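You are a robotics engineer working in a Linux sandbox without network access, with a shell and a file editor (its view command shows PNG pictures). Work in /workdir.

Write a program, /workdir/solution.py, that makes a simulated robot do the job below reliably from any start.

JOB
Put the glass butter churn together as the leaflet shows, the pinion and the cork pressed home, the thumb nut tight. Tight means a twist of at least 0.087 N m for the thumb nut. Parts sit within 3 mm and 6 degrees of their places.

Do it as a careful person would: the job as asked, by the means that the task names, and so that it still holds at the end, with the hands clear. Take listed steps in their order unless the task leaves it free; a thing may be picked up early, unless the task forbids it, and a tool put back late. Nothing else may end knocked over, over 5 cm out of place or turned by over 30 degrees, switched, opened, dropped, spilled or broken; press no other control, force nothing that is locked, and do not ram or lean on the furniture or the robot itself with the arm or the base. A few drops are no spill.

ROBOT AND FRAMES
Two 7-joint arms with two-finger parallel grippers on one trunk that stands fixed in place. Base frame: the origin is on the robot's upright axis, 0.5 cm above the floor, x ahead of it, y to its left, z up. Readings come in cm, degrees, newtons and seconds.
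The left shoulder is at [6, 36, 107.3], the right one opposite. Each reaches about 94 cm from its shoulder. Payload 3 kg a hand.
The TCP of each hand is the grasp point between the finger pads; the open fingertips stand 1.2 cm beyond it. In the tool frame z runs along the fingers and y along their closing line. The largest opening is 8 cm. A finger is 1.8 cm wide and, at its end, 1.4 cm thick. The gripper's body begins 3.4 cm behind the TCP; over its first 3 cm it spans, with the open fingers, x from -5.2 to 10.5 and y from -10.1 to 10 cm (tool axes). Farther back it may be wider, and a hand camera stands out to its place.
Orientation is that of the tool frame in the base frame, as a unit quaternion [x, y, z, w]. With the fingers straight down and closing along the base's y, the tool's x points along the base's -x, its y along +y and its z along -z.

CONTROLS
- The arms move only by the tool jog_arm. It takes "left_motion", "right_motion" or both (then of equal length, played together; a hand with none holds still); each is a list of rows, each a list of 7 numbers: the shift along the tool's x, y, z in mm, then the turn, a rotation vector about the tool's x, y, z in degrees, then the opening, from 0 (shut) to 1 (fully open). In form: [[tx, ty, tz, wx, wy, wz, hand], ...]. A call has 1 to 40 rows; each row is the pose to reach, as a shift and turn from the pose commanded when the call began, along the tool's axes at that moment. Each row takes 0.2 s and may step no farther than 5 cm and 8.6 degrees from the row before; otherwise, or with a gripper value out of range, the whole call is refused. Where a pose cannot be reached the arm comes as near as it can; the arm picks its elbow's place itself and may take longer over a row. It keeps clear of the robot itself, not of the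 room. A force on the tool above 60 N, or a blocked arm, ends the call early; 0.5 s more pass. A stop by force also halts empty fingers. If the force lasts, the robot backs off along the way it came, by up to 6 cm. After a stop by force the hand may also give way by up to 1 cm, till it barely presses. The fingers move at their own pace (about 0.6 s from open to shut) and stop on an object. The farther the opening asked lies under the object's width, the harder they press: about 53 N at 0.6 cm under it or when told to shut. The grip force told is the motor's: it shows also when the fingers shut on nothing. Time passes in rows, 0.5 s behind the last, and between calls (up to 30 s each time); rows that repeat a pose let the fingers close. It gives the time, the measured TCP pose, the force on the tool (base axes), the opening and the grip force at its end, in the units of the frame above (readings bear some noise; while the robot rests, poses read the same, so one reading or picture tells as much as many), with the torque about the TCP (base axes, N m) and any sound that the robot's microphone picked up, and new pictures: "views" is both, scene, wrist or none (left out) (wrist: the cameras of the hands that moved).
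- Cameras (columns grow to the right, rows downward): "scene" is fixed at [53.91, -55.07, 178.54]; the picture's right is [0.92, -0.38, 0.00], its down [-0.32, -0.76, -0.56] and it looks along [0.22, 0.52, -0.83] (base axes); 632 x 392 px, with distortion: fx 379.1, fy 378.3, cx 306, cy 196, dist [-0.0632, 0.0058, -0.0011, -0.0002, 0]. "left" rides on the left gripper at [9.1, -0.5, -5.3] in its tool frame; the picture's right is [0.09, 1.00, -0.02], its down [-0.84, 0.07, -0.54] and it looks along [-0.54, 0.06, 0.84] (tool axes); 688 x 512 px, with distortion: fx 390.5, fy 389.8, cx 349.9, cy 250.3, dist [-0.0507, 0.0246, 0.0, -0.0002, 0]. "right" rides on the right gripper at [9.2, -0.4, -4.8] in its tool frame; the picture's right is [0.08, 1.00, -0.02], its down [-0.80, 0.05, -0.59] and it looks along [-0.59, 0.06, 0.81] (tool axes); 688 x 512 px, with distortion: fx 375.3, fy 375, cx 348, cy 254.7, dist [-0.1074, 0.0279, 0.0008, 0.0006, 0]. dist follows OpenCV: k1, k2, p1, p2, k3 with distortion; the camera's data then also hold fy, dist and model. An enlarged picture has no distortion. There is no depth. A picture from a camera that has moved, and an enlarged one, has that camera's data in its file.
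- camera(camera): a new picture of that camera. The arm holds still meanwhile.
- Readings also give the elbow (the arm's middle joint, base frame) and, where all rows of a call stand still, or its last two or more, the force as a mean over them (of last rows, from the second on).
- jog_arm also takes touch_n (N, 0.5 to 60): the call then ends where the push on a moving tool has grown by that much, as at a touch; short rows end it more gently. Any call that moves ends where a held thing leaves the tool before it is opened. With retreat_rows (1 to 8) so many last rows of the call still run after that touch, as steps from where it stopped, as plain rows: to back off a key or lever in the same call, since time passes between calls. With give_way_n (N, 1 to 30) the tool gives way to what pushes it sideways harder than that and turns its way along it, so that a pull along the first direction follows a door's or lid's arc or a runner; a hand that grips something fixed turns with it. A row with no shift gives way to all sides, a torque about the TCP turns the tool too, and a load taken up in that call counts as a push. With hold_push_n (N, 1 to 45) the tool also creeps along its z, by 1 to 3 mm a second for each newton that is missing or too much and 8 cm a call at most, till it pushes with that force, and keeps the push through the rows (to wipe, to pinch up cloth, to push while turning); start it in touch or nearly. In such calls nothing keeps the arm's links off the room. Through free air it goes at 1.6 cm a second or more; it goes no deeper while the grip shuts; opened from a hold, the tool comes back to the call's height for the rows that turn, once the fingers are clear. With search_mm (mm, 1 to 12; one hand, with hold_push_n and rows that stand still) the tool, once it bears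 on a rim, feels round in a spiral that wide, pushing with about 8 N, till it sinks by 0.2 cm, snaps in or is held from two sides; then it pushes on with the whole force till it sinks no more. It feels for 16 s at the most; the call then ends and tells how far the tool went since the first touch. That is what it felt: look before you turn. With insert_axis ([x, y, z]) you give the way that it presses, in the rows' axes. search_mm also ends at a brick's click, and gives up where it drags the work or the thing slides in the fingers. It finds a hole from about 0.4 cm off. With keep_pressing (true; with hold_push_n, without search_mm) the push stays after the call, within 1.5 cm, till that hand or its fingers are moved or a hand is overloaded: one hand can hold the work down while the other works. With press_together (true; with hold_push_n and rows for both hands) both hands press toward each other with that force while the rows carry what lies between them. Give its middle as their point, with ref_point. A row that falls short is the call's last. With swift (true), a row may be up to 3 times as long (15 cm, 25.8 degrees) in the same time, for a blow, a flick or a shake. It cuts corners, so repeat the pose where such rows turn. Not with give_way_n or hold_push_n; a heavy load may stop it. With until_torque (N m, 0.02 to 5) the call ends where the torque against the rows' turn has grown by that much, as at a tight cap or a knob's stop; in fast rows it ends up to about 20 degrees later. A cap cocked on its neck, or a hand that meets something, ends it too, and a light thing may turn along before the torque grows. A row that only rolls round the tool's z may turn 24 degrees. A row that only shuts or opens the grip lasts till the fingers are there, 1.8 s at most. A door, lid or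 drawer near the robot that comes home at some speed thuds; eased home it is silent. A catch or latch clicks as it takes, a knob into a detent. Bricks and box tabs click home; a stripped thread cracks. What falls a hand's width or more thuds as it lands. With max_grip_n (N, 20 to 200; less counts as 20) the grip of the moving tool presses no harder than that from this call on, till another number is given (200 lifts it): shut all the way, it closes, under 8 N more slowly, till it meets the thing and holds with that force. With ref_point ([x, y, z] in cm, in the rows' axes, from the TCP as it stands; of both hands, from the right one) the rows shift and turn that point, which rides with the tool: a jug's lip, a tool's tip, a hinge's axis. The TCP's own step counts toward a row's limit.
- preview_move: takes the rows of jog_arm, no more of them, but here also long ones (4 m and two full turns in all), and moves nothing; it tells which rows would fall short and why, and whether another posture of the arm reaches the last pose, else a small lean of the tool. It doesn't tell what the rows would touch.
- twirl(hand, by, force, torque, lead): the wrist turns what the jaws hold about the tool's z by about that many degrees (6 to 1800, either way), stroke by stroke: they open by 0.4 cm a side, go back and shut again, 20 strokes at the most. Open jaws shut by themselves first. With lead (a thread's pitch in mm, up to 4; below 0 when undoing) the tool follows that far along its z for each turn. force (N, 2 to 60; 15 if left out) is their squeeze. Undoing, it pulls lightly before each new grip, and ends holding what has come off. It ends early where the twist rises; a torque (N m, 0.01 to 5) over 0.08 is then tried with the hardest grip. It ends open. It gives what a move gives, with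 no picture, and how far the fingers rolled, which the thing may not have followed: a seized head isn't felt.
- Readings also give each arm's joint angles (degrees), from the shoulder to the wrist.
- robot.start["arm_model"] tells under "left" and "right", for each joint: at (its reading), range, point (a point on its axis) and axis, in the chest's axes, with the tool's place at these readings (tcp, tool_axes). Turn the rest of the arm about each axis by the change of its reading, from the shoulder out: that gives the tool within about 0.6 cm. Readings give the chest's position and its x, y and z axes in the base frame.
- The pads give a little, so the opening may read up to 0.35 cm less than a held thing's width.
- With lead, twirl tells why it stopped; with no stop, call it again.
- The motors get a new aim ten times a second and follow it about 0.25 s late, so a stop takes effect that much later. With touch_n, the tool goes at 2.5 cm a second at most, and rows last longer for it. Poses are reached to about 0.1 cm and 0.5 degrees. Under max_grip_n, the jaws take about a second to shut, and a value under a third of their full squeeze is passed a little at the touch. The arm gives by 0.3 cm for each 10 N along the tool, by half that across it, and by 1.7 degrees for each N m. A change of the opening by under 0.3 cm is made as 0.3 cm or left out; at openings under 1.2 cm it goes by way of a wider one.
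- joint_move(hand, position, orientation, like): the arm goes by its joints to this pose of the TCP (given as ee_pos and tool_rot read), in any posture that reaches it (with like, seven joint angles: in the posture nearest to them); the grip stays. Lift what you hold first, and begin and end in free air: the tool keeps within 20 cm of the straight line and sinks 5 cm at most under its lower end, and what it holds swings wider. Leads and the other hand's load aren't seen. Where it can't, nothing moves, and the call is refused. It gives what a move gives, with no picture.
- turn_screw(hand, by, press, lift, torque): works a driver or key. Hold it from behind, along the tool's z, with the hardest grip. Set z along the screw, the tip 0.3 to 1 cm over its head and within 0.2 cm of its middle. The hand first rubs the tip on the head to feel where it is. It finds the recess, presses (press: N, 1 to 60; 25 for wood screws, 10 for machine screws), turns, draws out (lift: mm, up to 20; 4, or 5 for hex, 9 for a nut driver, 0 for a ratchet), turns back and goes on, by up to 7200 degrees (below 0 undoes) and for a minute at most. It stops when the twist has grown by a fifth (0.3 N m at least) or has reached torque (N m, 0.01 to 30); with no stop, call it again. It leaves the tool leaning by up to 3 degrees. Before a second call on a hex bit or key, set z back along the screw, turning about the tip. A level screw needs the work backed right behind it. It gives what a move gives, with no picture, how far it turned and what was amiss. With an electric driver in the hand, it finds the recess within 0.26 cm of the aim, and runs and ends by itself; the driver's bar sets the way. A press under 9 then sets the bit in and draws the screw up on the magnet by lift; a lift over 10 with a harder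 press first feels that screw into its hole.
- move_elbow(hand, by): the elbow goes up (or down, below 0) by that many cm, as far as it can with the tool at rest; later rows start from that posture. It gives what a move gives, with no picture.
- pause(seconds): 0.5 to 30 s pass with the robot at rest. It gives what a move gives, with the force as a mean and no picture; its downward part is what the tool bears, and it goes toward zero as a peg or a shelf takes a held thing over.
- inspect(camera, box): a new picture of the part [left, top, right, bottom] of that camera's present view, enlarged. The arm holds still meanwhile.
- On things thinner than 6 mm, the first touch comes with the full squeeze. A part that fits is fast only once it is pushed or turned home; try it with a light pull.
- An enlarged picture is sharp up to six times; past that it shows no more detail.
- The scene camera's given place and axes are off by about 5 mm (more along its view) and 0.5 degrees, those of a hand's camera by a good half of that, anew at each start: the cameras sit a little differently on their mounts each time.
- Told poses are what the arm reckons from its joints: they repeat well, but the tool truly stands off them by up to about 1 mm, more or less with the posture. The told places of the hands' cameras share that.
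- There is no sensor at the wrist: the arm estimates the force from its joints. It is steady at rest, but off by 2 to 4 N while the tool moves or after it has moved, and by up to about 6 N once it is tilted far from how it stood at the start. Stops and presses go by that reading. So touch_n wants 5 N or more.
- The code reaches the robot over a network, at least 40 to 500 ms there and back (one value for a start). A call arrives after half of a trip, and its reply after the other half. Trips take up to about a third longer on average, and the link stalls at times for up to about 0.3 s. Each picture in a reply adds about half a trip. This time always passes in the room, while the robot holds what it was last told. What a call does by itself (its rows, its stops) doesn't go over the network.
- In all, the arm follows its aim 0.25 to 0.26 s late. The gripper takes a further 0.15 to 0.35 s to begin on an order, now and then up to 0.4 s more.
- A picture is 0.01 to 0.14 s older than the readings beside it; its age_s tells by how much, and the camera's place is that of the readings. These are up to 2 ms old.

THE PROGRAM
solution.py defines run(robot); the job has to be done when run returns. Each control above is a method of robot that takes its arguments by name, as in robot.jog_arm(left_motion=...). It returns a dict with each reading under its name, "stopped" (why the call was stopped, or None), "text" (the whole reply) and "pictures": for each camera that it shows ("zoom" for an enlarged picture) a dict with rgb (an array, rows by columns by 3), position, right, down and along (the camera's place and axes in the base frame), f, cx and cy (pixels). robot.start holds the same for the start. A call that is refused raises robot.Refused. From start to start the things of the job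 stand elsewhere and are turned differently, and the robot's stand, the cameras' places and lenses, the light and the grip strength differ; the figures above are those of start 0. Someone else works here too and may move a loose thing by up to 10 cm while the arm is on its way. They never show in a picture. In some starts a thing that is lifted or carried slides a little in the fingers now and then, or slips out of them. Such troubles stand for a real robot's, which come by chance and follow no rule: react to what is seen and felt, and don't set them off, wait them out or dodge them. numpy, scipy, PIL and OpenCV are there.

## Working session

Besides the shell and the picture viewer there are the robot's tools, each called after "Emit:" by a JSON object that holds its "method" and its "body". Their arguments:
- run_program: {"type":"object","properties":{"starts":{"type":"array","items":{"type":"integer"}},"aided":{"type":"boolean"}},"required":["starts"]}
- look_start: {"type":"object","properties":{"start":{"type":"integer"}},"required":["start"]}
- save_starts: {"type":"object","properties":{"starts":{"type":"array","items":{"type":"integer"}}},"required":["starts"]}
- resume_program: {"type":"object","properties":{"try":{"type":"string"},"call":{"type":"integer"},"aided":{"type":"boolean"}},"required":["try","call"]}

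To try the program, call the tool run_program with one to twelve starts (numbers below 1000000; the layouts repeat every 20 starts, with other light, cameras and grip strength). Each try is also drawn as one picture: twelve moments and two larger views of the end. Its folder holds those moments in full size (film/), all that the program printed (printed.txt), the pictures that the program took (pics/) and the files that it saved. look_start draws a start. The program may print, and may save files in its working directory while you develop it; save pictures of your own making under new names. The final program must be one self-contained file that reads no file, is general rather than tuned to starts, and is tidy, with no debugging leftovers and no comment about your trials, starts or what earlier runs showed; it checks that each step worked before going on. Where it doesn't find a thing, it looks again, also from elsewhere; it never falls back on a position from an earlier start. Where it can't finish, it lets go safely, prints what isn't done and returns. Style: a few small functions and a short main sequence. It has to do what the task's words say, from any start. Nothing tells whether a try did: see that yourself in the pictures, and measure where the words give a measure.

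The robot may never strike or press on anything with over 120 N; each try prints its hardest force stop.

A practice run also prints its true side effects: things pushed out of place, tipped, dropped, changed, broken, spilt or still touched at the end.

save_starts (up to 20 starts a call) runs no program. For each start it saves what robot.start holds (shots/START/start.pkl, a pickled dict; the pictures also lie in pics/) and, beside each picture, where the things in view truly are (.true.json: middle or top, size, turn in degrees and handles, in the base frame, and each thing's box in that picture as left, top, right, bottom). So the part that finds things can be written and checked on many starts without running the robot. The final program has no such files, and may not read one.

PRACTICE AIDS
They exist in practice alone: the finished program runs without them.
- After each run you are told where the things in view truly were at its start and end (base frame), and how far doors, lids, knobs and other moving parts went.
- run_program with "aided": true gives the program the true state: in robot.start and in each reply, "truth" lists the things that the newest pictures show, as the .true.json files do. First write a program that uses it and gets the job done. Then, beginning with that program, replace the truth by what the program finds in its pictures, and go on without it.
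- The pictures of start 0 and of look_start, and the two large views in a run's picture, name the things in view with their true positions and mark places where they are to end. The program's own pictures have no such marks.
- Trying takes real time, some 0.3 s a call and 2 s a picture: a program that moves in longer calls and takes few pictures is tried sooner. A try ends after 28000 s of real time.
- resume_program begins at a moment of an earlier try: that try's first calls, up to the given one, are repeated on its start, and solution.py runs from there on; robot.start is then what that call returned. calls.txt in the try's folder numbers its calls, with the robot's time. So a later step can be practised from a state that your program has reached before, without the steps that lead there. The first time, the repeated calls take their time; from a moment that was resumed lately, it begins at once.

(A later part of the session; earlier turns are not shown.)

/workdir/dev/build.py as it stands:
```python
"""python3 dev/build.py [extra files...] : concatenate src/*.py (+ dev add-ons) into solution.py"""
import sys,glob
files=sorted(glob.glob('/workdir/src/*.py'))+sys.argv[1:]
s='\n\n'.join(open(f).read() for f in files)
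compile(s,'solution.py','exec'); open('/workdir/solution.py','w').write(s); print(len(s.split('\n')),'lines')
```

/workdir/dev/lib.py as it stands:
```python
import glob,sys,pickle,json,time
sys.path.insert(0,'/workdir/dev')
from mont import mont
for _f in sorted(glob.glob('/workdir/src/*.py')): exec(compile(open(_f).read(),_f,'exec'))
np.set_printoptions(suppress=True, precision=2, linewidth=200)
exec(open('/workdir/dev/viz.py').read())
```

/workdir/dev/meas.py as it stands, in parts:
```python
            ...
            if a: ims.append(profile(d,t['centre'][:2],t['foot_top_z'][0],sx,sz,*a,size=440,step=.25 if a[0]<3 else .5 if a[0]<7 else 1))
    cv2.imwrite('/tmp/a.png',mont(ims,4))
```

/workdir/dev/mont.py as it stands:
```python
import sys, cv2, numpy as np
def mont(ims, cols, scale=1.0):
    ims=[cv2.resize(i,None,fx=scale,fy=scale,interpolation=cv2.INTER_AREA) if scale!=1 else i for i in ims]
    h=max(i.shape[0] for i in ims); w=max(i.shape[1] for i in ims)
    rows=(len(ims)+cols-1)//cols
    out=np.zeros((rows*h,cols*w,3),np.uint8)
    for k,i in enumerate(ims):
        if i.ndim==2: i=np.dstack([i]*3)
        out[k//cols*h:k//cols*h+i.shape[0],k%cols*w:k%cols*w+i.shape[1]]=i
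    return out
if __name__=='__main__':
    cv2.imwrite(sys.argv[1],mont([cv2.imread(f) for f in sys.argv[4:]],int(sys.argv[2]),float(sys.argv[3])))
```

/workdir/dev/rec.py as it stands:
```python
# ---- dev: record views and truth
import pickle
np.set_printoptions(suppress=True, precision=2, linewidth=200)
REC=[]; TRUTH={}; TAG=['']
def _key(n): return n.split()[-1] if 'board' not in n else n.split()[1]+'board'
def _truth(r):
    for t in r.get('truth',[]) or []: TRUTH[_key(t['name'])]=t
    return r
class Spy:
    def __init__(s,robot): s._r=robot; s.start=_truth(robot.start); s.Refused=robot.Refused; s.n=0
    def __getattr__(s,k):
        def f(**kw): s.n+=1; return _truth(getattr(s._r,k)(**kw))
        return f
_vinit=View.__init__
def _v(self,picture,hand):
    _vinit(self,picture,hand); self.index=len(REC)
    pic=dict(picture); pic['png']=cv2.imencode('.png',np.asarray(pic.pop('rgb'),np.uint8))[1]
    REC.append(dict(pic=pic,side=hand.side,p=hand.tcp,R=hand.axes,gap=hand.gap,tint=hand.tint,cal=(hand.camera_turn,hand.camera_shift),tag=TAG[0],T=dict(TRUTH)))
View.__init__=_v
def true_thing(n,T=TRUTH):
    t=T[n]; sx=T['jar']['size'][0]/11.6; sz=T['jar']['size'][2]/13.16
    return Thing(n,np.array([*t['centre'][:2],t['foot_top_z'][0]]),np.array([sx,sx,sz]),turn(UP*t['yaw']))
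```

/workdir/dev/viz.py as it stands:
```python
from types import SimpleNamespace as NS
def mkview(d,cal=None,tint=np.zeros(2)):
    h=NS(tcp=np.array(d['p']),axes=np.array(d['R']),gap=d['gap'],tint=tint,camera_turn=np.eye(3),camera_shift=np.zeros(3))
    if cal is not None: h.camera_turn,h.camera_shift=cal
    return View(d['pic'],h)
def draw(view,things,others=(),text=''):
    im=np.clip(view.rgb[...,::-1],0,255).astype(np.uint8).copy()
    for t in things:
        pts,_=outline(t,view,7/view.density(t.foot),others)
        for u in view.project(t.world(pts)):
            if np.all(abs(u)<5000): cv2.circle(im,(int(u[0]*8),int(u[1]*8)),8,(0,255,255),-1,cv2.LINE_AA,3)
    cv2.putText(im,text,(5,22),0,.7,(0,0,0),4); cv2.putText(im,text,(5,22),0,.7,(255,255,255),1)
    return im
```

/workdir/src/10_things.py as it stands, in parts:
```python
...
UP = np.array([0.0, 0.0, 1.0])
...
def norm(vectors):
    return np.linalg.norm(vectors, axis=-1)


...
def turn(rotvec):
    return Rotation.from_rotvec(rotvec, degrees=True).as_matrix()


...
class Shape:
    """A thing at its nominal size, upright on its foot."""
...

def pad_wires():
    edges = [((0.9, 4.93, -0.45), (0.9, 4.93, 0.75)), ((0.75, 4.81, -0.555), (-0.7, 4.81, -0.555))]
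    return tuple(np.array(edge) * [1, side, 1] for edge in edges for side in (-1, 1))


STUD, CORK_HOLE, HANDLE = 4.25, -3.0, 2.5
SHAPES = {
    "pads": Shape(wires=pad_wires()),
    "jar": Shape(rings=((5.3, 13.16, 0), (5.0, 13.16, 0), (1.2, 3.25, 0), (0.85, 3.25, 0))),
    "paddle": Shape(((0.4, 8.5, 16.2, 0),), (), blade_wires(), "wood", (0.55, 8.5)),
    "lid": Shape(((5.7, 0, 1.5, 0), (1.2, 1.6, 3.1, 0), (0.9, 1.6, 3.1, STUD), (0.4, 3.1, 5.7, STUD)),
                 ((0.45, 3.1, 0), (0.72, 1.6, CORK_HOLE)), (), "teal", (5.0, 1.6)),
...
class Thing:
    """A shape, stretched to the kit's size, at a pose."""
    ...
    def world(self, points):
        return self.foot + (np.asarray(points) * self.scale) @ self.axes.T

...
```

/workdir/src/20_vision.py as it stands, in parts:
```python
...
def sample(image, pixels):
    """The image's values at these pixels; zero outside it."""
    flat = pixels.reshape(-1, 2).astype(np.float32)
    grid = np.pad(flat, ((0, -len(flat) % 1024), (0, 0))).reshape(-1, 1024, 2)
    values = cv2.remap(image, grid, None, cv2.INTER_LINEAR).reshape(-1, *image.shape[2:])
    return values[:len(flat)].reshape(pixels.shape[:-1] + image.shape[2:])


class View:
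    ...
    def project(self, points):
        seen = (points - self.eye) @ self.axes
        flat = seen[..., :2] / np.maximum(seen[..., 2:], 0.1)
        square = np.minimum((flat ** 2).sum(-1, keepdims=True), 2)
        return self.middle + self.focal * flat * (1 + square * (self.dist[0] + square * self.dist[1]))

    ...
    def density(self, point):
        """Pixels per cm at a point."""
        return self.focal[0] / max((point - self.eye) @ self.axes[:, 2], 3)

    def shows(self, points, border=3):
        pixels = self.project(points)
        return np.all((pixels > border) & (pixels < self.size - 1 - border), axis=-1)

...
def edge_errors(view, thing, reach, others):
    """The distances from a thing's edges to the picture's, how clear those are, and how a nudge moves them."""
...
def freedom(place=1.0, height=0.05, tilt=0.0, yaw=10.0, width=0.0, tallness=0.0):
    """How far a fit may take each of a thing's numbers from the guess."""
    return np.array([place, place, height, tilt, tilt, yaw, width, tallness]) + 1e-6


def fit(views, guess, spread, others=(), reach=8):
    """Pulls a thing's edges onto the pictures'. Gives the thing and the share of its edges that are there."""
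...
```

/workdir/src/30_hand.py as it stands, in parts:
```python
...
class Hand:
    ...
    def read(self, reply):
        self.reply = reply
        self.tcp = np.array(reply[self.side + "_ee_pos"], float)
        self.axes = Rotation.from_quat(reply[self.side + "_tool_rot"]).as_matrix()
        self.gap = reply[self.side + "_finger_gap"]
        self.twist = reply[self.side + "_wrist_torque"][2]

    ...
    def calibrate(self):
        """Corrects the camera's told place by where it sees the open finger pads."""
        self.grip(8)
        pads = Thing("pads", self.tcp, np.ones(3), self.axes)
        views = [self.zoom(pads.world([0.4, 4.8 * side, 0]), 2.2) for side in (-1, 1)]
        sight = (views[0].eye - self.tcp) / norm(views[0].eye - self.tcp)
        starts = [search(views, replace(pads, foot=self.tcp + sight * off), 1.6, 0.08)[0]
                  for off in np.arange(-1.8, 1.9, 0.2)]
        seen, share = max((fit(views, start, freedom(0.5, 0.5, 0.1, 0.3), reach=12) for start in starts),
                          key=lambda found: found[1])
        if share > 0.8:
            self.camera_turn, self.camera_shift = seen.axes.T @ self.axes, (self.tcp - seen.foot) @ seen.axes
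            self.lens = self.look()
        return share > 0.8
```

```bash
cd /workdir && sed -i "s/def _key(n): return n.split()\[-1\] if/def _key(n): return n.split()[-1].replace('bung','cork') if/" dev/rec.py && python3 - <<'E'
s=open('/workdir/src/30_hand.py').read()
a=s.index("        sight = (views[0].eye"); b=s.index("        if share > 0.8:")
s=s[:a]+"        seen, share = fit(views, place_pads(views, pads), freedom(0.5, 0.5, 0.1, 0.3), reach=12)\n"+s[b:]
open('/workdir/src/30_hand.py','w').write(s)
open('/workdir/src/20_vision.py','a').write('''

def place_pads(views, pads):
    """Shifts the finger pads to where the pictures go from their black to the fingers' white."""
    ticks = np.arange(-1.4, 1.41, 0.08)
    shifts = np.stack(np.meshgrid(ticks, ticks, ticks), -1).reshape(-1, 1, 3)
    score = -0.05 * norm(shifts[:, 0]) ** 2
    for view, side in zip(views, (-1, 1)):
        seams = np.vstack([np.linspace(*seam, 8) for seam in PAD_SEAMS]) * [1, side, 1]
        light = np.log(view.smooth.mean(-1) + 30)
        inner, outer = (pads.world(seams + [0, side * off, 0]) + shifts for off in (-0.07, 0.07))
        contrast = sample(light, view.project(outer)) - sample(light, view.project(inner))
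        score += np.where(view.shows(inner) & view.shows(outer), np.minimum(contrast, 0.5), 0.25).mean(1)
    return replace(pads, foot=pads.foot + shifts[score.argmax(), 0])
''')
s=open('/workdir/src/10_things.py').read()
a=s.index("def pad_wires"); b=s.index("STUD, CORK_HOLE")
s=s[:a]+'''def pad_wires():
    tip = ((0.85, 4.2, 1.08), (0.85, 5.15, 1.08))
    return tuple(np.array(edge) * [1, side, 1] for edge in (*PAD_SEAMS, tip) for side in (-1, 1))


PAD_SEAMS = (((0.9, 4.93, -0.45), (0.9, 4.93, 0.75)), ((0.75, 4.81, -0.555), (-0.7, 4.81, -0.555)))
'''+s[b:]
open('/workdir/src/10_things.py','w').write(s)
E
cat >> dev/viz.py <<'E'
def load(run):
    R=pickle.load(open(f'/workdir/runs/{run}/rec.pkl','rb'))
    return R
def view(d,cal=None,tint=None):
    pic=dict(d['pic'],rgb=cv2.imdecode(d['pic']['png'],1))
    return mkview(dict(d,pic=pic),d['cal'] if cal is None else cal,d['tint'] if tint is None else tint)
def true_thing(n,T):
    t=T[n]; sx=T['jar']['size'][0]/11.6; sz=T['jar']['size'][2]/13.16
    return Thing(n,np.array([*t['centre'][:2],t['foot_top_z'][0]]),np.array([sx,sx,sz]),turn(UP*t['yaw']))
NOCAL=(np.eye(3),np.zeros(3))
E
cat > /tmp/a.py <<'E'
exec(open('/workdir/dev/lib.py').read())
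ims=[]; S=[]
for f in (4,8,9):
    P=pickle.load(open(f'runs/005_start{f}/data.pkl','rb'))
    for side in ('left','right'): S.append([mkview(d) for d in P['D'] if d['tag']=='finger' and d['side']==side][:2])
R=load('014_start8'); S.append([view(d,NOCAL) for d in R if d['tag']=='pads' and d['side']=='right'][:2])
full=SHAPES['pads']
for V in S:
    v=V[0]; g=Thing('pads',v.tcp,np.ones(3),v.tool); t0=time.time()
    SHAPES['pads']=Shape(wires=full.wires[:4])
    t,q=fit(V,place_pads(V,g),freedom(.5,.5,.1,.3),reach=12)
    SHAPES['pads']=Shape(wires=full.wires[4:])
    print(round(q,2),(v.tcp-t.foot)@t.axes,round(time.time()-t0,1),[ (edge_errors(v,t,10,())[0][::3]/v.density(v.tcp)).round(2) for v in V])
    SHAPES['pads']=full
    ims+=[draw(v,[t]) for v in V]
cv2.imwrite('/tmp/a.png',mont(ims[2:4]+ims[-2:],2,.8))
E
python3 /tmp/a.py
```

```text
1.0 [ 0.21 -0.19 -0.01] 0.4 [array([0.04, 0.04, 0.03, 0.03, 0.03, 0.06, 0.04]), array([-0.04, -0.03, -0.03, -0.03, -0.03, -0.03, -0.02])]
0.96 [ 0.31 -0.13 -0.26] 0.4 [array([0.06, 0.05, 0.05, 0.04, 0.04, 0.03]), array([-0.05, -0.05, -0.05, -0.04, -0.04, -0.05, -0.05])]
1.0 [-0.22  0.25 -0.13] 0.4 [array([0.05, 0.05, 0.04, 0.05, 0.05, 0.06, 0.05, 0.04]), array([-0.05, -0.05,  0.01, -0.04,  0.03, -0.04, -0.03])]
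0.95 [-0.4   0.28  0.1 ] 0.4 [array([0.05, 0.04, 0.05, 0.04, 0.04, 0.04, 0.03, 0.03]), array([-0.05, -0.05, -0.05, -0.04, -0.04, -0.04, -0.07, -0.05, -0.05])]
1.0 [ 0.13  0.22 -0.17] 0.4 [array([0.04, 0.04, 0.04, 0.  , 0.04, 0.05, 0.05, 0.05]), array([-0.05, -0.05, -0.04, -0.04, -0.04, -0.03, -0.03, -0.03])]
1.0 [ 0.31  0.18 -0.61] 0.4 [array([0.05, 0.05, 0.04, 0.04, 0.03, 0.03, 0.03]), array([-0.05, -0.04, -0.04, -0.04, -0.04, -0.06, -0.04])]
0.98 [-0.4   0.28 -0.04] 0.4 [array([-0.  ,  0.03, -0.02,  0.05,  0.  , -0.03]), array([-0.03,  0.02,  0.02,  0.05, -0.  ,  0.05])]
```

View /tmp/a.png

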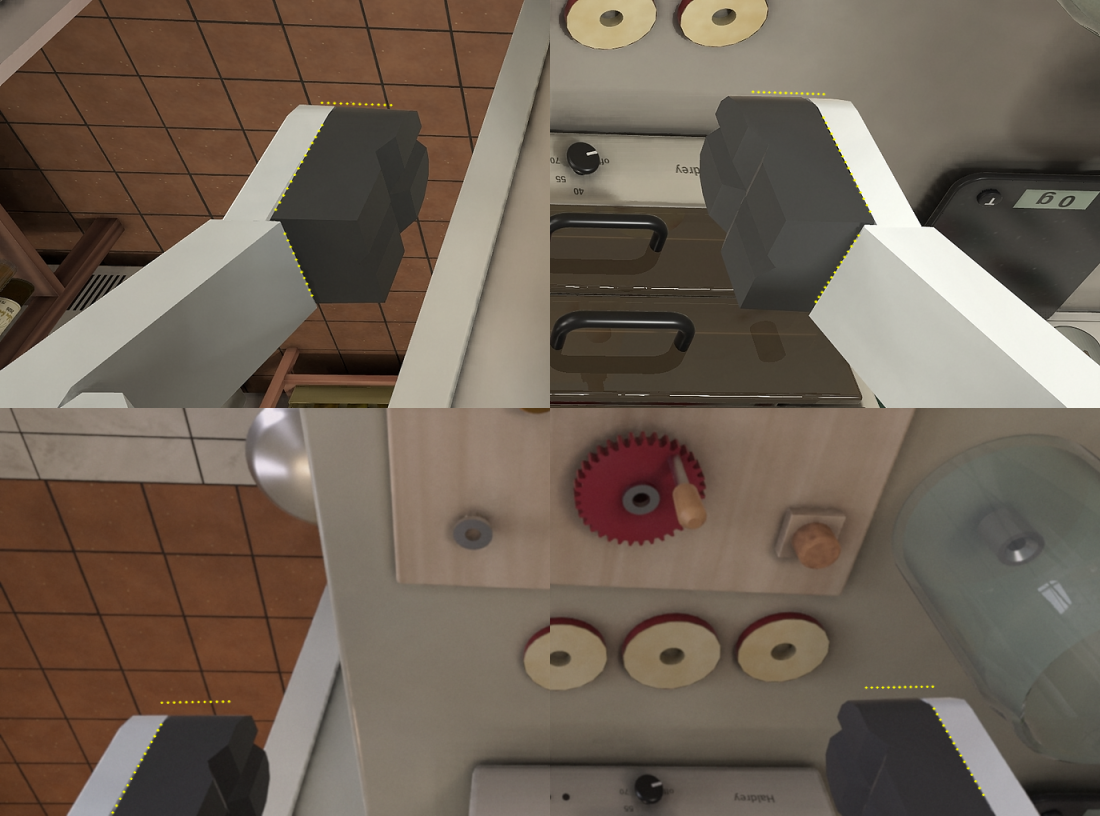

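```bash
cd /workdir && sed -i 's/((0.85, 4.2, 1.08), (0.85, 5.15, 1.08))/((0.85, 4.2, 1.03), (0.85, 5.15, 1.03))/; s/(0.9, 4.93, 0.75))/(0.9, 4.93, 0.9))/' src/10_things.py && sed -i 's/pads.world(\[0.4, 4.8 \* side, 0\]), 2.2)/pads.world([0.4, 4.8 * side, 0]), 1.8)/' src/30_hand.py && python3 dev/build.py dev/rec.py dev/collect.py
```

```text
508 lines
```

Emit:
{"method": "run_program", "body": {"starts": [20,21,22,23,25,30,33,36], "aided": true}}

```text
start 20: the program ran to its end; ended at 111 s after 83 calls; force stops 0; side effects: none; picture: runs/015_start20/film.png
truly, at the start (base frame, cm): butter churn jar middle [74.2, -1.8, 89.0], turned -174.0 degrees; churn paddle middle [72.4, 32.0, 91.3], turned 119.0 degrees; churn lid middle [69.7, 22.2, 86.6], turned 137.0 degrees; crank wheel middle [72.2, -27.2, 87.8], turned 147.0 degrees; steel washer middle [74.5, -35.5, 85.1], turned -3.0 degrees; cork bung middle [75.5, -18.4, 85.2], turned -125.0 degrees; brass pinion middle [65.5, -16.7, 84.9], turned 60.0 degrees; thumb nut middle [64.6, -35.7, 84.8], turned 95.0 degrees; churn lid board middle [69.3, 26.1, 84.7], turned -86.0 degrees; churn gear board middle [70.5, -27.1, 84.1], turned -93.0 degrees; breakfast bowl middle [89.3, 15.8, 86.5], turned 1.0 degrees
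truly, at the end (base frame, cm): butter churn jar middle [74.2, -1.8, 89.0], turned -174.0 degrees; churn paddle middle [72.4, 32.0, 91.3], turned 119.0 degrees; churn lid middle [69.7, 22.2, 86.6], turned 137.0 degrees; crank wheel middle [72.9, -27.2, 87.8], turned 147.0 degrees; steel washer middle [74.5, -35.5, 85.1], turned -3.0 degrees; cork bung middle [75.5, -18.4, 85.2], turned -125.0 degrees; brass pinion middle [65.5, -16.7, 84.9], turned 60.0 degrees; thumb nut middle [64.6, -35.7, 84.8], turned 95.0 degrees; churn gear board middle [70.5, -27.1, 84.1], turned -93.0 degrees; apple ring middle [88.6, -28.9, 83.5], turned 1.0 degrees; apple ring middle [87.9, -21.9, 83.5], turned 1.0 degrees; churn lid board middle [69.3, 26.1, 84.7], turned -86.0 degrees; apple ring middle [87.3, -15.0, 83.5], turned 1.0 degrees; fruit dryer top tray middle [106.3, -21.9, 100.8], slid to 0.0 (shut 0.0, open 16.5); fruit dryer middle tray middle [106.3, -21.9, 95.6], slid to 0.0 (shut 0.0, open 16.5); fruit dryer bottom tray middle [106.3, -21.9, 90.5], slid to 0.0 (shut 0.0, open 16.5)
truly, parts that move: fruit dryer top tray slides from 0 (shut) to 165 (open) mm: 0 at the start, 0 to 0 on the way, 0 at the end; fruit dryer middle tray slides from 0 (shut) to 165 (open) mm: 0 at the start, 0 to 0 on the way, 0 at the end; fruit dryer bottom tray slides from 0 (shut) to 165 (open) mm: 0 at the start, 0 to 0 on the way, 0 at the end
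True [-0.19 -0.01  0.09] [-0.    0.01  0.1 ]
True [0.2  0.33 0.05] [-0.06  0.01  0.15]
None [15.3, -4.8, 6.2, 132.3, 1.9, 17.3, -181.6] [-0.03 -0.04 -0.04]
None [6.6, -11.6, -2.7, 139.8, -1.5, 16.7, -179.0] [-0.04  0.02  0.01]
None [24.0, -3.6, -2.6, 133.2, -0.3, 15.5, -180.2] [-0.06 -0.01 -0.02]
None [14.5, -10.4, -10.8, 140.6, -5.0, 14.8, -176.4] [-0.01  0.07  0.01]
[27.5, 15.6, -16.7, 105.6, 5.3, 59.4, -3.3] [0.03 0.01 0.03]
58.0 [3.8, -14.4, -5.2, 157.2, -6.3, 2.1, -175.5]
[36.0, 22.0, -31.7, 103.0, 13.1, 58.6, -8.1] [-0.02  0.08 -0.03]
111.3 [3.4, 17.6, -2.8, 120.0, 2.9, 7.6, -182.1]

start 21: the program ran to its end; ended at 103 s after 83 calls; force stops 0; side effects: none; picture: runs/015_start21/film.png
truly, at the start (base frame, cm): butter churn jar middle [72.4, -10.7, 103.5], turned 59.0 degrees; churn paddle middle [74.7, 30.7, 106.3], turned 137.0 degrees; churn lid middle [69.2, 15.9, 100.6], turned 177.0 degrees; crank wheel middle [70.7, -38.3, 102.1], turned 142.0 degrees; steel washer middle [72.6, -47.9, 98.8], turned -8.0 degrees; cork bung middle [75.2, -28.7, 98.9], turned 153.0 degrees; brass pinion middle [65.3, -30.1, 98.5], turned -171.0 degrees; thumb nut middle [63.2, -48.0, 98.4], turned -80.0 degrees; churn gear board middle [68.8, -38.1, 97.5], turned -98.0 degrees; churn lid board middle [70.4, 23.6, 98.3], turned -93.0 degrees
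truly, at the end (base frame, cm): butter churn jar middle [72.4, -10.7, 103.5], turned 59.0 degrees; churn paddle middle [74.7, 30.7, 106.3], turned 137.0 degrees; churn lid middle [69.2, 15.9, 100.6], turned 177.0 degrees; crank wheel middle [70.7, -38.3, 102.1], turned 142.0 degrees; steel washer middle [72.6, -47.9, 98.8], turned -8.0 degrees; cork bung middle [75.2, -28.7, 98.9], turned 153.0 degrees; brass pinion middle [65.3, -30.1, 98.5], turned -171.0 degrees; thumb nut middle [63.2, -48.0, 98.4], turned -80.0 degrees; churn gear board middle [68.8, -38.1, 97.5], turned -98.0 degrees; apple ring middle [88.3, -42.0, 96.8], turned -4.0 degrees; apple ring middle [88.4, -33.9, 96.8], turned -4.0 degrees; churn lid board middle [70.4, 23.6, 98.3], turned -93.0 degrees; apple ring middle [88.2, -24.3, 96.8], turned -27.0 degrees; fruit dryer heat dial middle [100.7, -35.4, 100.3], turned to 0.0 degrees (shut 0.0, open 210.0); fruit dryer middle tray middle [109.8, -36.1, 111.3], slid to 0.0 (shut 0.0, open 17.6); fruit dryer top tray middle [109.8, -36.1, 117.5], slid to 0.0 (shut 0.0, open 17.6)
truly, parts that move: larder cupboard drawer slides from 0 (shut) to 647 (open) mm: 0 at the start, 0 to 0 on the way, 0 at the end; fruit dryer heat dial turns from 0 (shut) to 210 (open) degrees: 0 at the start, 0 to 0 on the way, 0 at the end; fruit dryer middle tray slides from 0 (shut) to 176 (open) mm: 0 at the start, 0 to 0 on the way, 0 at the end; fruit dryer top tray slides from 0 (shut) to 176 (open) mm: 0 at the start, 0 to 0 on the way, 0 at the end; fruit dryer bottom tray slides from 0 (shut) to 176 (open) mm: 0 at the start, 0 to 0 on the way, 0 at the end
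True [-0.   -0.03 -0.36] [0.02 0.   0.14]
True [0.   0.14 0.28] [-0.08 -0.    0.42]
None [28.9, -11.5, -6.9, 113.3, -1.9, 43.2, -179.0] [ 0.04  0.   -0.02]
None [19.7, -19.2, -13.8, 120.4, -7.5, 43.3, -174.8] [-0.01  0.04 -0.03]
None [21.9, -11.5, -0.5, 113.6, -0.3, 42.9, -179.9] [ 0.   -0.05  0.  ]
None [13.7, -18.8, -8.4, 120.5, -4.5, 43.1, -176.8] [-0.02 -0.01  0.  ]
[40.9, 15.0, -27.5, 83.1, 6.9, 83.6, -3.9] [ 0.01 -0.02  0.04]
56.2 [15.3, -30.8, -14.5, 143.5, -14.0, 31.8, -170.2]
[19.0, 11.2, -23.2, 95.7, 4.7, 74.2, -2.6] [ 0.02 -0.02 -0.02]
103.1 [5.1, 6.0, -15.6, 114.7, 3.1, 24.8, -182.0]

start 22: the program ran to its end; ended at 89 s after 83 calls; force stops 0; side effects: none; picture: runs/015_start22/film.png
truly, at the start (base frame, cm): butter churn jar middle [70.9, -4.0, 103.2], turned 153.0 degrees; churn paddle middle [77.5, 30.5, 106.1], turned -87.0 degrees; churn lid middle [71.7, 17.0, 100.2], turned -3.0 degrees; crank wheel middle [72.1, -28.7, 101.7], turned 153.0 degrees; steel washer middle [76.2, -38.7, 98.2], turned 3.0 degrees; cork bung middle [75.0, -17.2, 98.4], turned -167.0 degrees; brass pinion middle [63.4, -16.2, 97.9], turned 35.0 degrees; thumb nut middle [66.1, -36.0, 97.9], turned 50.0 degrees; churn lid board middle [72.5, 24.6, 97.7], turned -102.0 degrees; churn gear board middle [69.9, -28.8, 96.9], turned -87.0 degrees
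truly, at the end (base frame, cm): butter churn jar middle [70.9, -4.0, 103.2], turned 153.0 degrees; churn paddle middle [77.5, 30.5, 106.1], turned -87.0 degrees; churn lid middle [71.7, 17.0, 100.2], turned -3.0 degrees; crank wheel middle [72.1, -28.7, 101.7], turned 153.0 degrees; steel washer middle [76.2, -38.7, 98.2], turned 3.0 degrees; cork bung middle [75.0, -17.2, 98.4], turned -167.0 degrees; thumb nut middle [71.1, -39.1, 97.9], turned 57.0 degrees; churn gear board middle [69.9, -28.8, 96.9], turned -87.0 degrees; apple ring middle [88.4, -35.1, 96.2], turned -4.0 degrees; apple ring middle [88.4, -27.0, 96.1], turned 176.0 degrees; apple ring middle [88.3, -19.0, 96.1], turned -4.0 degrees; churn lid board middle [72.5, 24.6, 97.7], turned -102.0 degrees; fruit dryer top tray middle [109.5, -28.9, 115.0], slid to 0.0 (shut 0.0, open 19.1); fruit dryer middle tray middle [109.5, -28.9, 109.3], slid to 0.0 (shut 0.0, open 19.1); fruit dryer bottom tray middle [109.5, -28.9, 103.7], slid to 0.0 (shut 0.0, open 19.1); larder cupboard drawer middle [87.4, -18.0, 81.6], slid to 0.0 (shut 0.0, open 64.4)
truly, parts that move: fruit dryer heat dial turns from 0 (shut) to 210 (open) degrees: 0 at the start, 0 to 0 on the way, 0 at the end; larder cupboard drawer slides from 0 (shut) to 644 (open) mm: 0 at the start, 0 to 0 on the way, 0 at the end; linen unit top drawer slides from 0 (shut) to 644 (open) mm: 0 at the start, 0 to 0 on the way, 0 at the end; fruit dryer top tray slides from 0 (shut) to 191 (open) mm: 0 at the start, 0 to 0 on the way, 0 at the end; fruit dryer middle tray slides from 0 (shut) to 191 (open) mm: 0 at the start, 0 to 0 on the way, 0 at the end; fruit dryer bottom tray slides from 0 (shut) to 191 (open) mm: 0 at the start, 0 to 0 on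 the way, 0 at the end
True [-0.12  0.17  0.25] [-0.02  0.    0.08]
True [ 0.14  0.16 -0.24] [ 0.03  0.   -0.22]
None [23.0, -10.8, -1.4, 121.0, -0.4, 34.8, -179.7] [0.01 0.01 0.09]
None [14.2, -18.1, -9.4, 128.2, -5.0, 34.7, -176.5] [ 0.   -0.03 -0.02]
None [30.3, -11.2, -8.3, 119.8, -3.4, 36.3, -177.7] [-0.08 -0.04  0.01]
None [20.7, -18.8, -15.2, 126.7, -8.8, 36.9, -174.0] [-0.08 -0.07 -0.03]
[33.7, 19.1, -22.2, 76.5, 7.3, 85.6, -4.0] [-0.01 -0.02  0.03]
48.2 [9.2, -30.3, -8.7, 143.2, -8.3, 31.9, -174.1]
[37.1, 16.3, -35.5, 92.1, 9.7, 74.9, -5.7] [-0.07 -0.08 -0.03]
89.3 [19.2, 11.1, -22.3, 109.8, 8.4, 25.2, -185.5]

start 23: the program ran to its end; ended at 90 s after 83 calls; force stops 0; side effects: none; picture: runs/015_start23/film.png
truly, at the start (base frame, cm): butter churn jar middle [75.6, 15.9, 89.8], turned -29.0 degrees; churn paddle middle [83.0, 39.7, 92.4], turned -91.0 degrees; churn lid middle [75.5, 28.1, 87.2], turned 144.0 degrees; crank wheel middle [78.5, -13.5, 88.5], turned 164.0 degrees; steel washer middle [83.0, -20.4, 85.5], turned 14.0 degrees; cork bung middle [79.0, -4.4, 85.6], turned 14.0 degrees; brass pinion middle [72.5, -7.6, 85.2], turned 72.0 degrees; thumb nut middle [72.1, -21.8, 85.2], turned 152.0 degrees; churn gear board middle [76.9, -13.9, 84.3], turned -76.0 degrees; churn lid board middle [79.1, 34.2, 85.0], turned -111.0 degrees
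truly, at the end (base frame, cm): butter churn jar middle [75.6, 15.9, 89.8], turned -29.0 degrees; churn paddle middle [83.0, 39.7, 92.4], turned -91.0 degrees; churn lid middle [75.5, 28.1, 87.2], turned 144.0 degrees; crank wheel middle [81.9, -12.4, 88.1], turned 161.0 degrees; steel washer middle [83.0, -20.4, 85.5], turned 14.0 degrees; cork bung middle [79.0, -4.4, 85.6], turned 14.0 degrees; brass pinion middle [72.5, -7.6, 85.2], turned 72.0 degrees; thumb nut middle [72.1, -21.8, 85.2], turned 152.0 degrees; churn gear board middle [76.9, -13.9, 84.3], turned -76.0 degrees; apple ring middle [93.2, -15.7, 83.6], turned -2.0 degrees; apple ring middle [93.0, -8.6, 83.6], turned -2.0 degrees; fruit dryer heat dial middle [102.7, -9.5, 86.6], turned to 0.0 degrees (shut 0.0, open 210.0); apple ring middle [92.8, -1.6, 83.6], turned -2.0 degrees; fruit dryer top tray middle [111.4, -9.8, 101.2], slid to 0.0 (shut 0.0, open 16.8); fruit dryer middle tray middle [111.4, -9.8, 95.9], slid to 0.0 (shut 0.0, open 16.8); churn lid board middle [79.1, 34.2, 85.0], turned -111.0 degrees
truly, parts that move: kitchen scale tare button slides from 0 (shut) to 2 (open) mm: -0 at the start, -0 to -0 on the way, -0 at the end; salad spinner crank turns from 0 (shut) to 360 (open) degrees: -0 at the start, -0 to -0 on the way, -0 at the end; fruit dryer top tray slides from 0 (shut) to 168 (open) mm: 0 at the start, 0 to 0 on the way, 0 at the end; fruit dryer middle tray slides from 0 (shut) to 168 (open) mm: 0 at the start, 0 to 0 on the way, 0 at the end; fruit dryer bottom tray slides from 0 (shut) to 168 (open) mm: 0 at the start, 0 to 0 on the way, 0 at the end; fruit dryer heat dial turns from 0 (shut) to 210 (open) degrees: 0 at the start, 0 to 0 on the way, 0 at the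 end
True [ 0.09  0.23 -0.04] [-0.   -0.   -0.09]
True [-0.08 -0.21  0.4 ] [-0.09  0.01  0.41]
None [23.5, -5.6, -2.1, 131.6, -0.7, 18.7, -179.6] [ 0.01 -0.04  0.  ]
None [14.3, -12.6, -10.4, 139.0, -4.8, 18.2, -176.8] [-0.01 -0.01 -0.01]
None [17.0, -7.6, 4.4, 129.2, 2.2, 23.3, -181.9] [ 0.   -0.03 -0.02]
None [8.4, -14.6, -4.4, 136.6, -1.7, 22.8, -179.1] [-0.03 -0.04  0.01]
[34.7, 26.4, -34.3, 90.9, 15.7, 67.8, -9.1] [-0.01  0.02  0.  ]
47.5 [8.4, -17.5, -10.7, 156.3, -12.2, 5.8, -171.3]
[33.0, 38.6, -22.3, 75.1, 14.8, 69.2, -7.2] [ 0.02 -0.05 -0.03]
89.8 [7.8, 33.0, 4.0, 94.8, -5.3, 17.3, -176.4]

start 25: the program ran to its end; ended at 96 s after 83 calls; force stops 0; side effects: none; picture: runs/015_start25/film.png
truly, at the start (base frame, cm): butter churn jar middle [70.0, 9.9, 103.2], turned -34.0 degrees; churn paddle middle [69.8, 50.2, 106.1], turned -3.0 degrees; churn lid middle [65.9, 32.9, 100.3], turned -1.0 degrees; crank wheel middle [69.6, -19.1, 101.8], turned 153.0 degrees; steel washer middle [73.6, -29.0, 98.5], turned 3.0 degrees; cork bung middle [72.4, -7.8, 98.6], turned -25.0 degrees; brass pinion middle [60.7, -9.3, 98.2], turned -42.0 degrees; thumb nut middle [64.7, -28.2, 98.1], turned 134.0 degrees; churn gear board middle [67.4, -19.3, 97.2], turned -87.0 degrees
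truly, at the end (base frame, cm): butter churn jar middle [70.0, 9.9, 103.2], turned -34.0 degrees; churn paddle middle [69.8, 50.2, 106.1], turned -3.0 degrees; churn lid middle [65.9, 32.9, 100.3], turned -1.0 degrees; crank wheel middle [69.6, -19.1, 101.8], turned 153.0 degrees; steel washer middle [73.6, -29.0, 98.5], turned 3.0 degrees; cork bung middle [72.4, -7.8, 98.6], turned -25.0 degrees; brass pinion middle [60.7, -9.3, 98.2], turned -42.0 degrees; thumb nut middle [64.7, -28.2, 98.1], turned 134.0 degrees; churn gear board middle [67.4, -19.3, 97.2], turned -87.0 degrees; apple ring middle [89.7, -19.8, 96.5], turned 3.0 degrees; churn lid board middle [67.5, 40.0, 98.0], turned -93.0 degrees; apple ring middle [88.8, -11.9, 96.5], turned 3.0 degrees; apple ring middle [84.4, -4.2, 96.5], turned 26.0 degrees; breakfast bowl middle [89.2, 31.4, 99.7], turned 3.0 degrees; fruit dryer top tray middle [109.8, -11.3, 113.9], slid to 0.0 (shut 0.0, open 19.3); fruit dryer middle tray middle [109.8, -11.3, 108.7], slid to 0.0 (shut 0.0, open 19.3)
truly, parts that move: linen unit top drawer slides from 0 (shut) to 639 (open) mm: 0 at the start, 0 to 0 on the way, 0 at the end; larder cupboard drawer slides from 0 (shut) to 639 (open) mm: 0 at the start, 0 to 0 on the way, 0 at the end; fruit dryer top tray slides from 0 (shut) to 193 (open) mm: 0 at the start, 0 to 0 on the way, 0 at the end; fruit dryer middle tray slides from 0 (shut) to 193 (open) mm: 0 at the start, 0 to 0 on the way, 0 at the end; fruit dryer bottom tray slides from 0 (shut) to 193 (open) mm: 0 at the start, 0 to 0 on the way, 0 at the end
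True [ 0.25  0.2  -0.31] [ 0.11 -0.   -0.49]
True [-0.28  0.04  0.29] [ 0.01 -0.02  0.01]
None [29.1, -11.6, -7.0, 113.8, -2.1, 42.6, -178.7] [-0.04 -0.03  0.  ]
None [20.1, -19.1, -14.0, 120.6, -7.3, 43.1, -174.8] [ 0.   -0.02  0.04]
None [28.5, -11.6, -6.5, 114.8, -1.9, 41.7, -178.8] [-0.07  0.02  0.03]
None [19.4, -19.2, -13.6, 121.9, -7.2, 41.9, -175.1] [-0.06 -0.01 -0.01]
[18.9, 1.4, -16.2, 99.3, 0.4, 79.5, -0.1] [ 0.03 -0.   -0.06]
51.8 [11.0, -30.1, -10.4, 143.4, -10.3, 31.4, -172.8]
[36.8, 13.5, -24.7, 93.4, 5.6, 74.4, -3.3] [-0.02  0.02  0.02]
95.6 [20.0, 6.5, -14.3, 114.7, 3.5, 24.1, -182.6]

start 30: the program ran to its end; ended at 102 s after 83 calls; force stops 0; side effects: none; picture: runs/015_start30/film.png
truly, at the start (base frame, cm): butter churn jar middle [73.8, -3.5, 91.8], turned -166.0 degrees; churn paddle middle [79.6, 23.2, 94.5], turned 20.0 degrees; churn lid middle [73.5, 14.4, 89.1], turned -83.0 degrees; crank wheel middle [73.5, -27.7, 90.4], turned 107.0 degrees; steel washer middle [78.0, -36.3, 87.3], turned -166.0 degrees; cork bung middle [77.3, -18.4, 87.5], turned 57.0 degrees; brass pinion middle [68.5, -17.9, 87.0], turned -131.0 degrees; thumb nut middle [67.6, -34.4, 87.0], turned 120.0 degrees; churn gear board middle [72.8, -28.1, 86.1], turned -88.0 degrees; churn lid board middle [74.6, 18.1, 86.8], turned -100.0 degrees
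truly, at the end (base frame, cm): butter churn jar middle [73.8, -3.5, 91.8], turned -166.0 degrees; churn paddle middle [79.6, 23.2, 94.5], turned 20.0 degrees; churn lid middle [73.5, 14.4, 89.1], turned -83.0 degrees; crank wheel middle [73.5, -27.7, 90.4], turned 107.0 degrees; steel washer middle [78.0, -36.3, 87.3], turned -166.0 degrees; cork bung middle [77.3, -18.4, 87.5], turned 57.0 degrees; brass pinion middle [68.5, -17.9, 87.0], turned -131.0 degrees; thumb nut middle [67.6, -34.4, 87.0], turned 120.0 degrees; churn gear board middle [72.8, -28.1, 86.1], turned -88.0 degrees; apple ring middle [92.8, -32.2, 85.4], turned 0.0 degrees; apple ring middle [92.4, -25.0, 85.4], turned 0.0 degrees; apple ring middle [91.9, -17.8, 85.4], turned 0.0 degrees; churn lid board middle [74.6, 18.1, 86.8], turned -100.0 degrees; fruit dryer top tray middle [111.2, -25.6, 101.2], slid to 0.0 (shut 0.0, open 17.4); fruit dryer middle tray middle [111.2, -25.6, 96.4], slid to 0.0 (shut 0.0, open 17.4); fruit dryer bottom tray middle [111.2, -25.6, 91.7], slid to 0.0 (shut 0.0, open 17.4)
truly, parts that move: larder cupboard drawer slides from 0 (shut) to 574 (open) mm: 0 at the start, 0 to 0 on the way, 0 at the end; fruit dryer top tray slides from 0 (shut) to 174 (open) mm: 0 at the start, 0 to 0 on the way, 0 at the end; fruit dryer middle tray slides from 0 (shut) to 174 (open) mm: 0 at the start, 0 to 0 on the way, 0 at the end; fruit dryer bottom tray slides from 0 (shut) to 174 (open) mm: 0 at the start, 0 to 0 on the way, 0 at the end
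True [ 0.03  0.2  -0.17] [0.   0.   0.09]
True [ 0.4  -0.03 -0.42] [-0.03 -0.01 -0.03]
None [15.3, -9.3, 5.9, 126.1, 2.4, 27.9, -181.8] [0.02 0.01 0.05]
None [7.0, -16.2, -2.9, 133.4, -1.4, 27.6, -179.3] [ 0.03 -0.03 -0.05]
None [22.4, -5.4, -1.0, 131.9, -0.3, 18.2, -179.9] [ 0.02 -0.01  0.03]
None [13.3, -12.3, -9.4, 139.2, -4.1, 17.9, -177.5] [-0.02  0.03  0.03]
[33.5, 24.5, -19.4, 86.7, 8.4, 70.2, -4.5] [-0.05 -0.05  0.03]
54.7 [3.6, -20.4, -4.5, 154.9, -5.7, 10.5, -175.9]
[32.7, 22.5, -29.5, 98.7, 12.5, 61.8, -7.7] [ 0.01 -0.03  0.04]
102.1 [5.1, 21.1, -5.2, 111.4, 5.5, 12.9, -183.8]

start 33: the program ran to its end; ended at 94 s after 83 calls; force stops 0; side effects: none; picture: runs/015_start33/film.png
truly, at the start (base frame, cm): butter churn jar middle [80.8, -9.3, 91.0], turned -133.0 degrees; churn paddle middle [79.2, 23.3, 93.4], turned 158.0 degrees; churn lid middle [75.7, 11.6, 88.6], turned -33.0 degrees; crank wheel middle [77.5, -35.2, 89.9], turned 143.0 degrees; steel washer middle [79.3, -44.0, 87.1], turned -7.0 degrees; cork bung middle [81.5, -26.3, 87.2], turned -7.0 degrees; brass pinion middle [73.1, -28.4, 86.8], turned -28.0 degrees; thumb nut middle [71.8, -42.7, 86.8], turned 178.0 degrees
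truly, at the end (base frame, cm): butter churn jar middle [80.8, -9.3, 91.0], turned -133.0 degrees; churn paddle middle [79.2, 23.3, 93.4], turned 158.0 degrees; churn lid middle [75.7, 11.6, 88.6], turned -33.0 degrees; crank wheel middle [77.5, -35.2, 89.9], turned 143.0 degrees; steel washer middle [79.3, -44.0, 87.1], turned -7.0 degrees; cork bung middle [81.5, -26.3, 87.2], turned -7.0 degrees; brass pinion middle [73.1, -28.4, 86.8], turned -28.0 degrees; thumb nut middle [71.8, -42.7, 86.8], turned 178.0 degrees; churn gear board middle [75.7, -35.0, 86.0], turned -97.0 degrees; apple ring middle [94.0, -35.8, 85.4], turned 177.0 degrees; apple ring middle [93.9, -28.8, 85.5], turned -3.0 degrees; apple ring middle [93.8, -21.7, 85.4], turned -3.0 degrees; fruit dryer heat dial middle [105.0, -29.9, 88.3], turned to 0.0 degrees (shut 0.0, open 210.0); churn lid board middle [77.7, 18.6, 86.7], turned -90.0 degrees; fruit dryer top tray middle [112.7, -30.3, 102.5], slid to 0.0 (shut 0.0, open 14.9); fruit dryer middle tray middle [112.7, -30.3, 97.4], slid to 0.0 (shut 0.0, open 14.9)
truly, parts that move: linen unit top drawer slides from 0 (shut) to 565 (open) mm: 0 at the start, 0 to 0 on the way, 0 at the end; larder cupboard drawer slides from 0 (shut) to 565 (open) mm: 0 at the start, 0 to 0 on the way, 0 at the end; fruit dryer heat dial turns from 0 (shut) to 210 (open) degrees: 0 at the start, 0 to 0 on the way, 0 at the end; kitchen scale tare button slides from 0 (shut) to 2 (open) mm: -0 at the start, -0 to -0 on the way, -0 at the end; fruit dryer top tray slides from 0 (shut) to 149 (open) mm: 0 at the start, 0 to 0 on the way, 0 at the end; fruit dryer middle tray slides from 0 (shut) to 149 (open) mm: 0 at the start, 0 to 0 on the way, 0 at the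 end; fruit dryer bottom tray slides from 0 (shut) to 149 (open) mm: 0 at the start, 0 to 0 on the way, 0 at the end
True [ 0.28  0.34 -0.01] [-0.04  0.    0.14]
True [ 0.03  0.11 -0.14] [-0.05 -0.    0.13]
None [45.8, -6.0, -24.4, 131.4, -6.0, 19.1, -175.5] [ 0.01 -0.04  0.  ]
None [35.4, -14.4, -32.0, 138.5, -19.1, 19.4, -166.2] [-0.04 -0.03  0.  ]
None [33.3, -5.3, -11.9, 131.8, -2.9, 18.6, -178.1] [-0.01 -0.04  0.01]
None [22.2, -12.6, -18.6, 139.3, -10.5, 17.9, -172.5] [-0.05  0.04 -0.02]
[48.1, 36.2, -39.9, 78.5, 23.4, 73.3, -12.2] [ 0.    0.01 -0.02]
50.7 [17.3, -18.6, -21.8, 155.2, -26.8, 7.6, -160.1]
[32.3, 32.5, -40.0, 88.4, 22.2, 67.3, -12.4] [-0.04 -0.02 -0.08]
94.2 [-1.3, 23.7, -4.9, 107.2, 5.5, 14.4, -183.8]

start 36: the program ran to its end; ended at 116 s after 83 calls; force stops 0; side effects: none; picture: runs/015_start36/film.png
truly, at the start (base frame, cm): butter churn jar middle [67.9, -10.8, 101.8], turned -161.0 degrees; churn paddle middle [73.3, 20.7, 104.7], turned -81.0 degrees; churn lid middle [65.8, 8.5, 99.0], turned -146.0 degrees; crank wheel middle [68.8, -34.2, 100.4], turned 159.0 degrees; steel washer middle [73.1, -42.5, 97.1], turned 9.0 degrees; cork bung middle [70.4, -24.2, 97.3], turned 9.0 degrees; brass pinion middle [62.1, -25.6, 96.8], turned 168.0 degrees; thumb nut middle [64.0, -45.4, 96.8], turned 84.0 degrees; churn lid board middle [70.0, 13.9, 96.6], turned -101.0 degrees; breakfast bowl middle [92.2, 4.6, 98.7], turned -7.0 degrees
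truly, at the end (base frame, cm): butter churn jar middle [67.9, -10.8, 101.8], turned -161.0 degrees; churn paddle middle [73.3, 20.7, 104.7], turned -81.0 degrees; churn lid middle [65.8, 8.5, 99.0], turned -146.0 degrees; crank wheel middle [68.8, -34.2, 100.4], turned 159.0 degrees; steel washer middle [73.1, -42.5, 97.1], turned 9.0 degrees; cork bung middle [70.4, -24.2, 97.3], turned 9.0 degrees; brass pinion middle [62.1, -25.6, 96.8], turned 168.0 degrees; thumb nut middle [64.0, -45.4, 96.8], turned 84.0 degrees; churn gear board middle [67.0, -34.5, 95.9], turned -81.0 degrees; apple ring middle [84.3, -45.0, 95.1], turned -7.0 degrees; apple ring middle [84.7, -37.2, 95.2], turned -7.0 degrees; apple ring middle [85.1, -29.3, 95.1], turned -7.0 degrees; fruit dryer heat dial middle [96.0, -39.0, 98.0], turned to 0.0 degrees (shut 0.0, open 210.0); fruit dryer top tray middle [105.2, -40.1, 112.5], slid to 0.0 (shut 0.0, open 18.0); fruit dryer middle tray middle [105.2, -40.1, 107.3], slid to 0.0 (shut 0.0, open 18.0); fruit dryer bottom tray middle [105.2, -40.1, 102.1], slid to 0.0 (shut 0.0, open 18.0)
truly, parts that move: kitchen scale tare button slides from 0 (shut) to 2 (open) mm: -0 at the start, -0 to -0 on the way, -0 at the end; fruit dryer heat dial turns from 0 (shut) to 210 (open) degrees: 0 at the start, 0 to 0 on the way, 0 at the end; fruit dryer top tray slides from 0 (shut) to 180 (open) mm: 0 at the start, 0 to 0 on the way, 0 at the end; fruit dryer middle tray slides from 0 (shut) to 180 (open) mm: 0 at the start, 0 to 0 on the way, 0 at the end; fruit dryer bottom tray slides from 0 (shut) to 180 (open) mm: 0 at the start, 0 to 0 on the way, 0 at the end
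True [-0.37  0.28  0.02] [-0.   -0.02  0.09]
True [ 0.18  0.01 -0.02] [ 0.03  0.   -0.25]
None [20.0, -10.2, 1.4, 123.7, 0.9, 31.4, -180.9] [-0.04 -0.03 -0.06]
None [11.1, -17.4, -6.6, 130.8, -3.9, 31.6, -177.2] [-0.08  0.02 -0.04]
None [28.1, -11.6, -6.0, 110.6, -2.1, 45.7, -178.9] [-0.03 -0.02  0.01]
None [19.4, -19.1, -13.2, 117.4, -7.0, 46.2, -175.5] [-0.06 -0.09  0.02]
[32.4, 12.2, -8.8, 87.7, 2.0, 80.0, -1.1] [-0.01 -0.    0.01]
63.4 [8.0, -29.4, -7.8, 145.4, -7.7, 28.9, -174.2]
[25.6, 7.7, -25.4, 102.8, 3.6, 70.2, -2.3] [-0.02 -0.04 -0.05]
116.1 [15.4, 6.7, -21.3, 116.8, 6.0, 22.1, -184.3]
```

```bash
cd /workdir && cat > /tmp/a.py <<'E'
exec(open('/workdir/dev/lib.py').read())
ims=[]
for s in (20,22,23):
    R=load(f'015_start{s}')
    for i in range(1,len(R)):
        for n,t in R[i]['T'].items():
            if n in SHAPES and n in R[i-1]['T'] and t!=R[i-1]['T'][n]: print(s,i,R[i]['tag'],R[i-1]['p'],R[i]['p'],t)
R=load('015_start23')
ims=[draw(view(d),[],text=f"{i} {d['tag']}") for i,d in enumerate(R) if d['tag'] in('wheel','survey')]
cv2.imwrite('/tmp/a.png',mont(ims[:9],3,.7))
E
python3 /tmp/a.py
```

```text
20 43 washer [ 70.45 -35.49  90.22] [ 74.49 -35.46  88.43] {'name': 'crank wheel', 'centre': [72.9, -27.2, 87.8], 'size': [5.7, 5.5, 5.7], 'yaw': 147.0, 'tilt': 0, 'foot_top_z': [85.0, 90.7]}
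22 38 nut [ 62.11 -36.   112.71] [ 62.04 -36.09 103.76] {'name': 'thumb nut', 'centre': [70.7, -38.9, 97.9], 'size': [3.0, 3.0, 1.9], 'yaw': 56.0, 'tilt': 0, 'foot_top_z': [96.9, 98.8]}
22 39 nut [ 62.04 -36.09 103.76] [ 66.07 -36.1  101.8 ] {'name': 'thumb nut', 'centre': [71.1, -39.1, 97.9], 'size': [3.0, 3.0, 1.9], 'yaw': 57.0, 'tilt': 0, 'foot_top_z': [96.9, 98.8]}
23 43 washer [ 79.09 -21.2   90.59] [ 83.   -20.27  89.46] {'name': 'crank wheel', 'centre': [80.5, -13.0, 88.5], 'size': [5.5, 5.3, 6.4], 'yaw': 164.0, 'tilt': 1, 'foot_top_z': [85.2, 91.8]}
```

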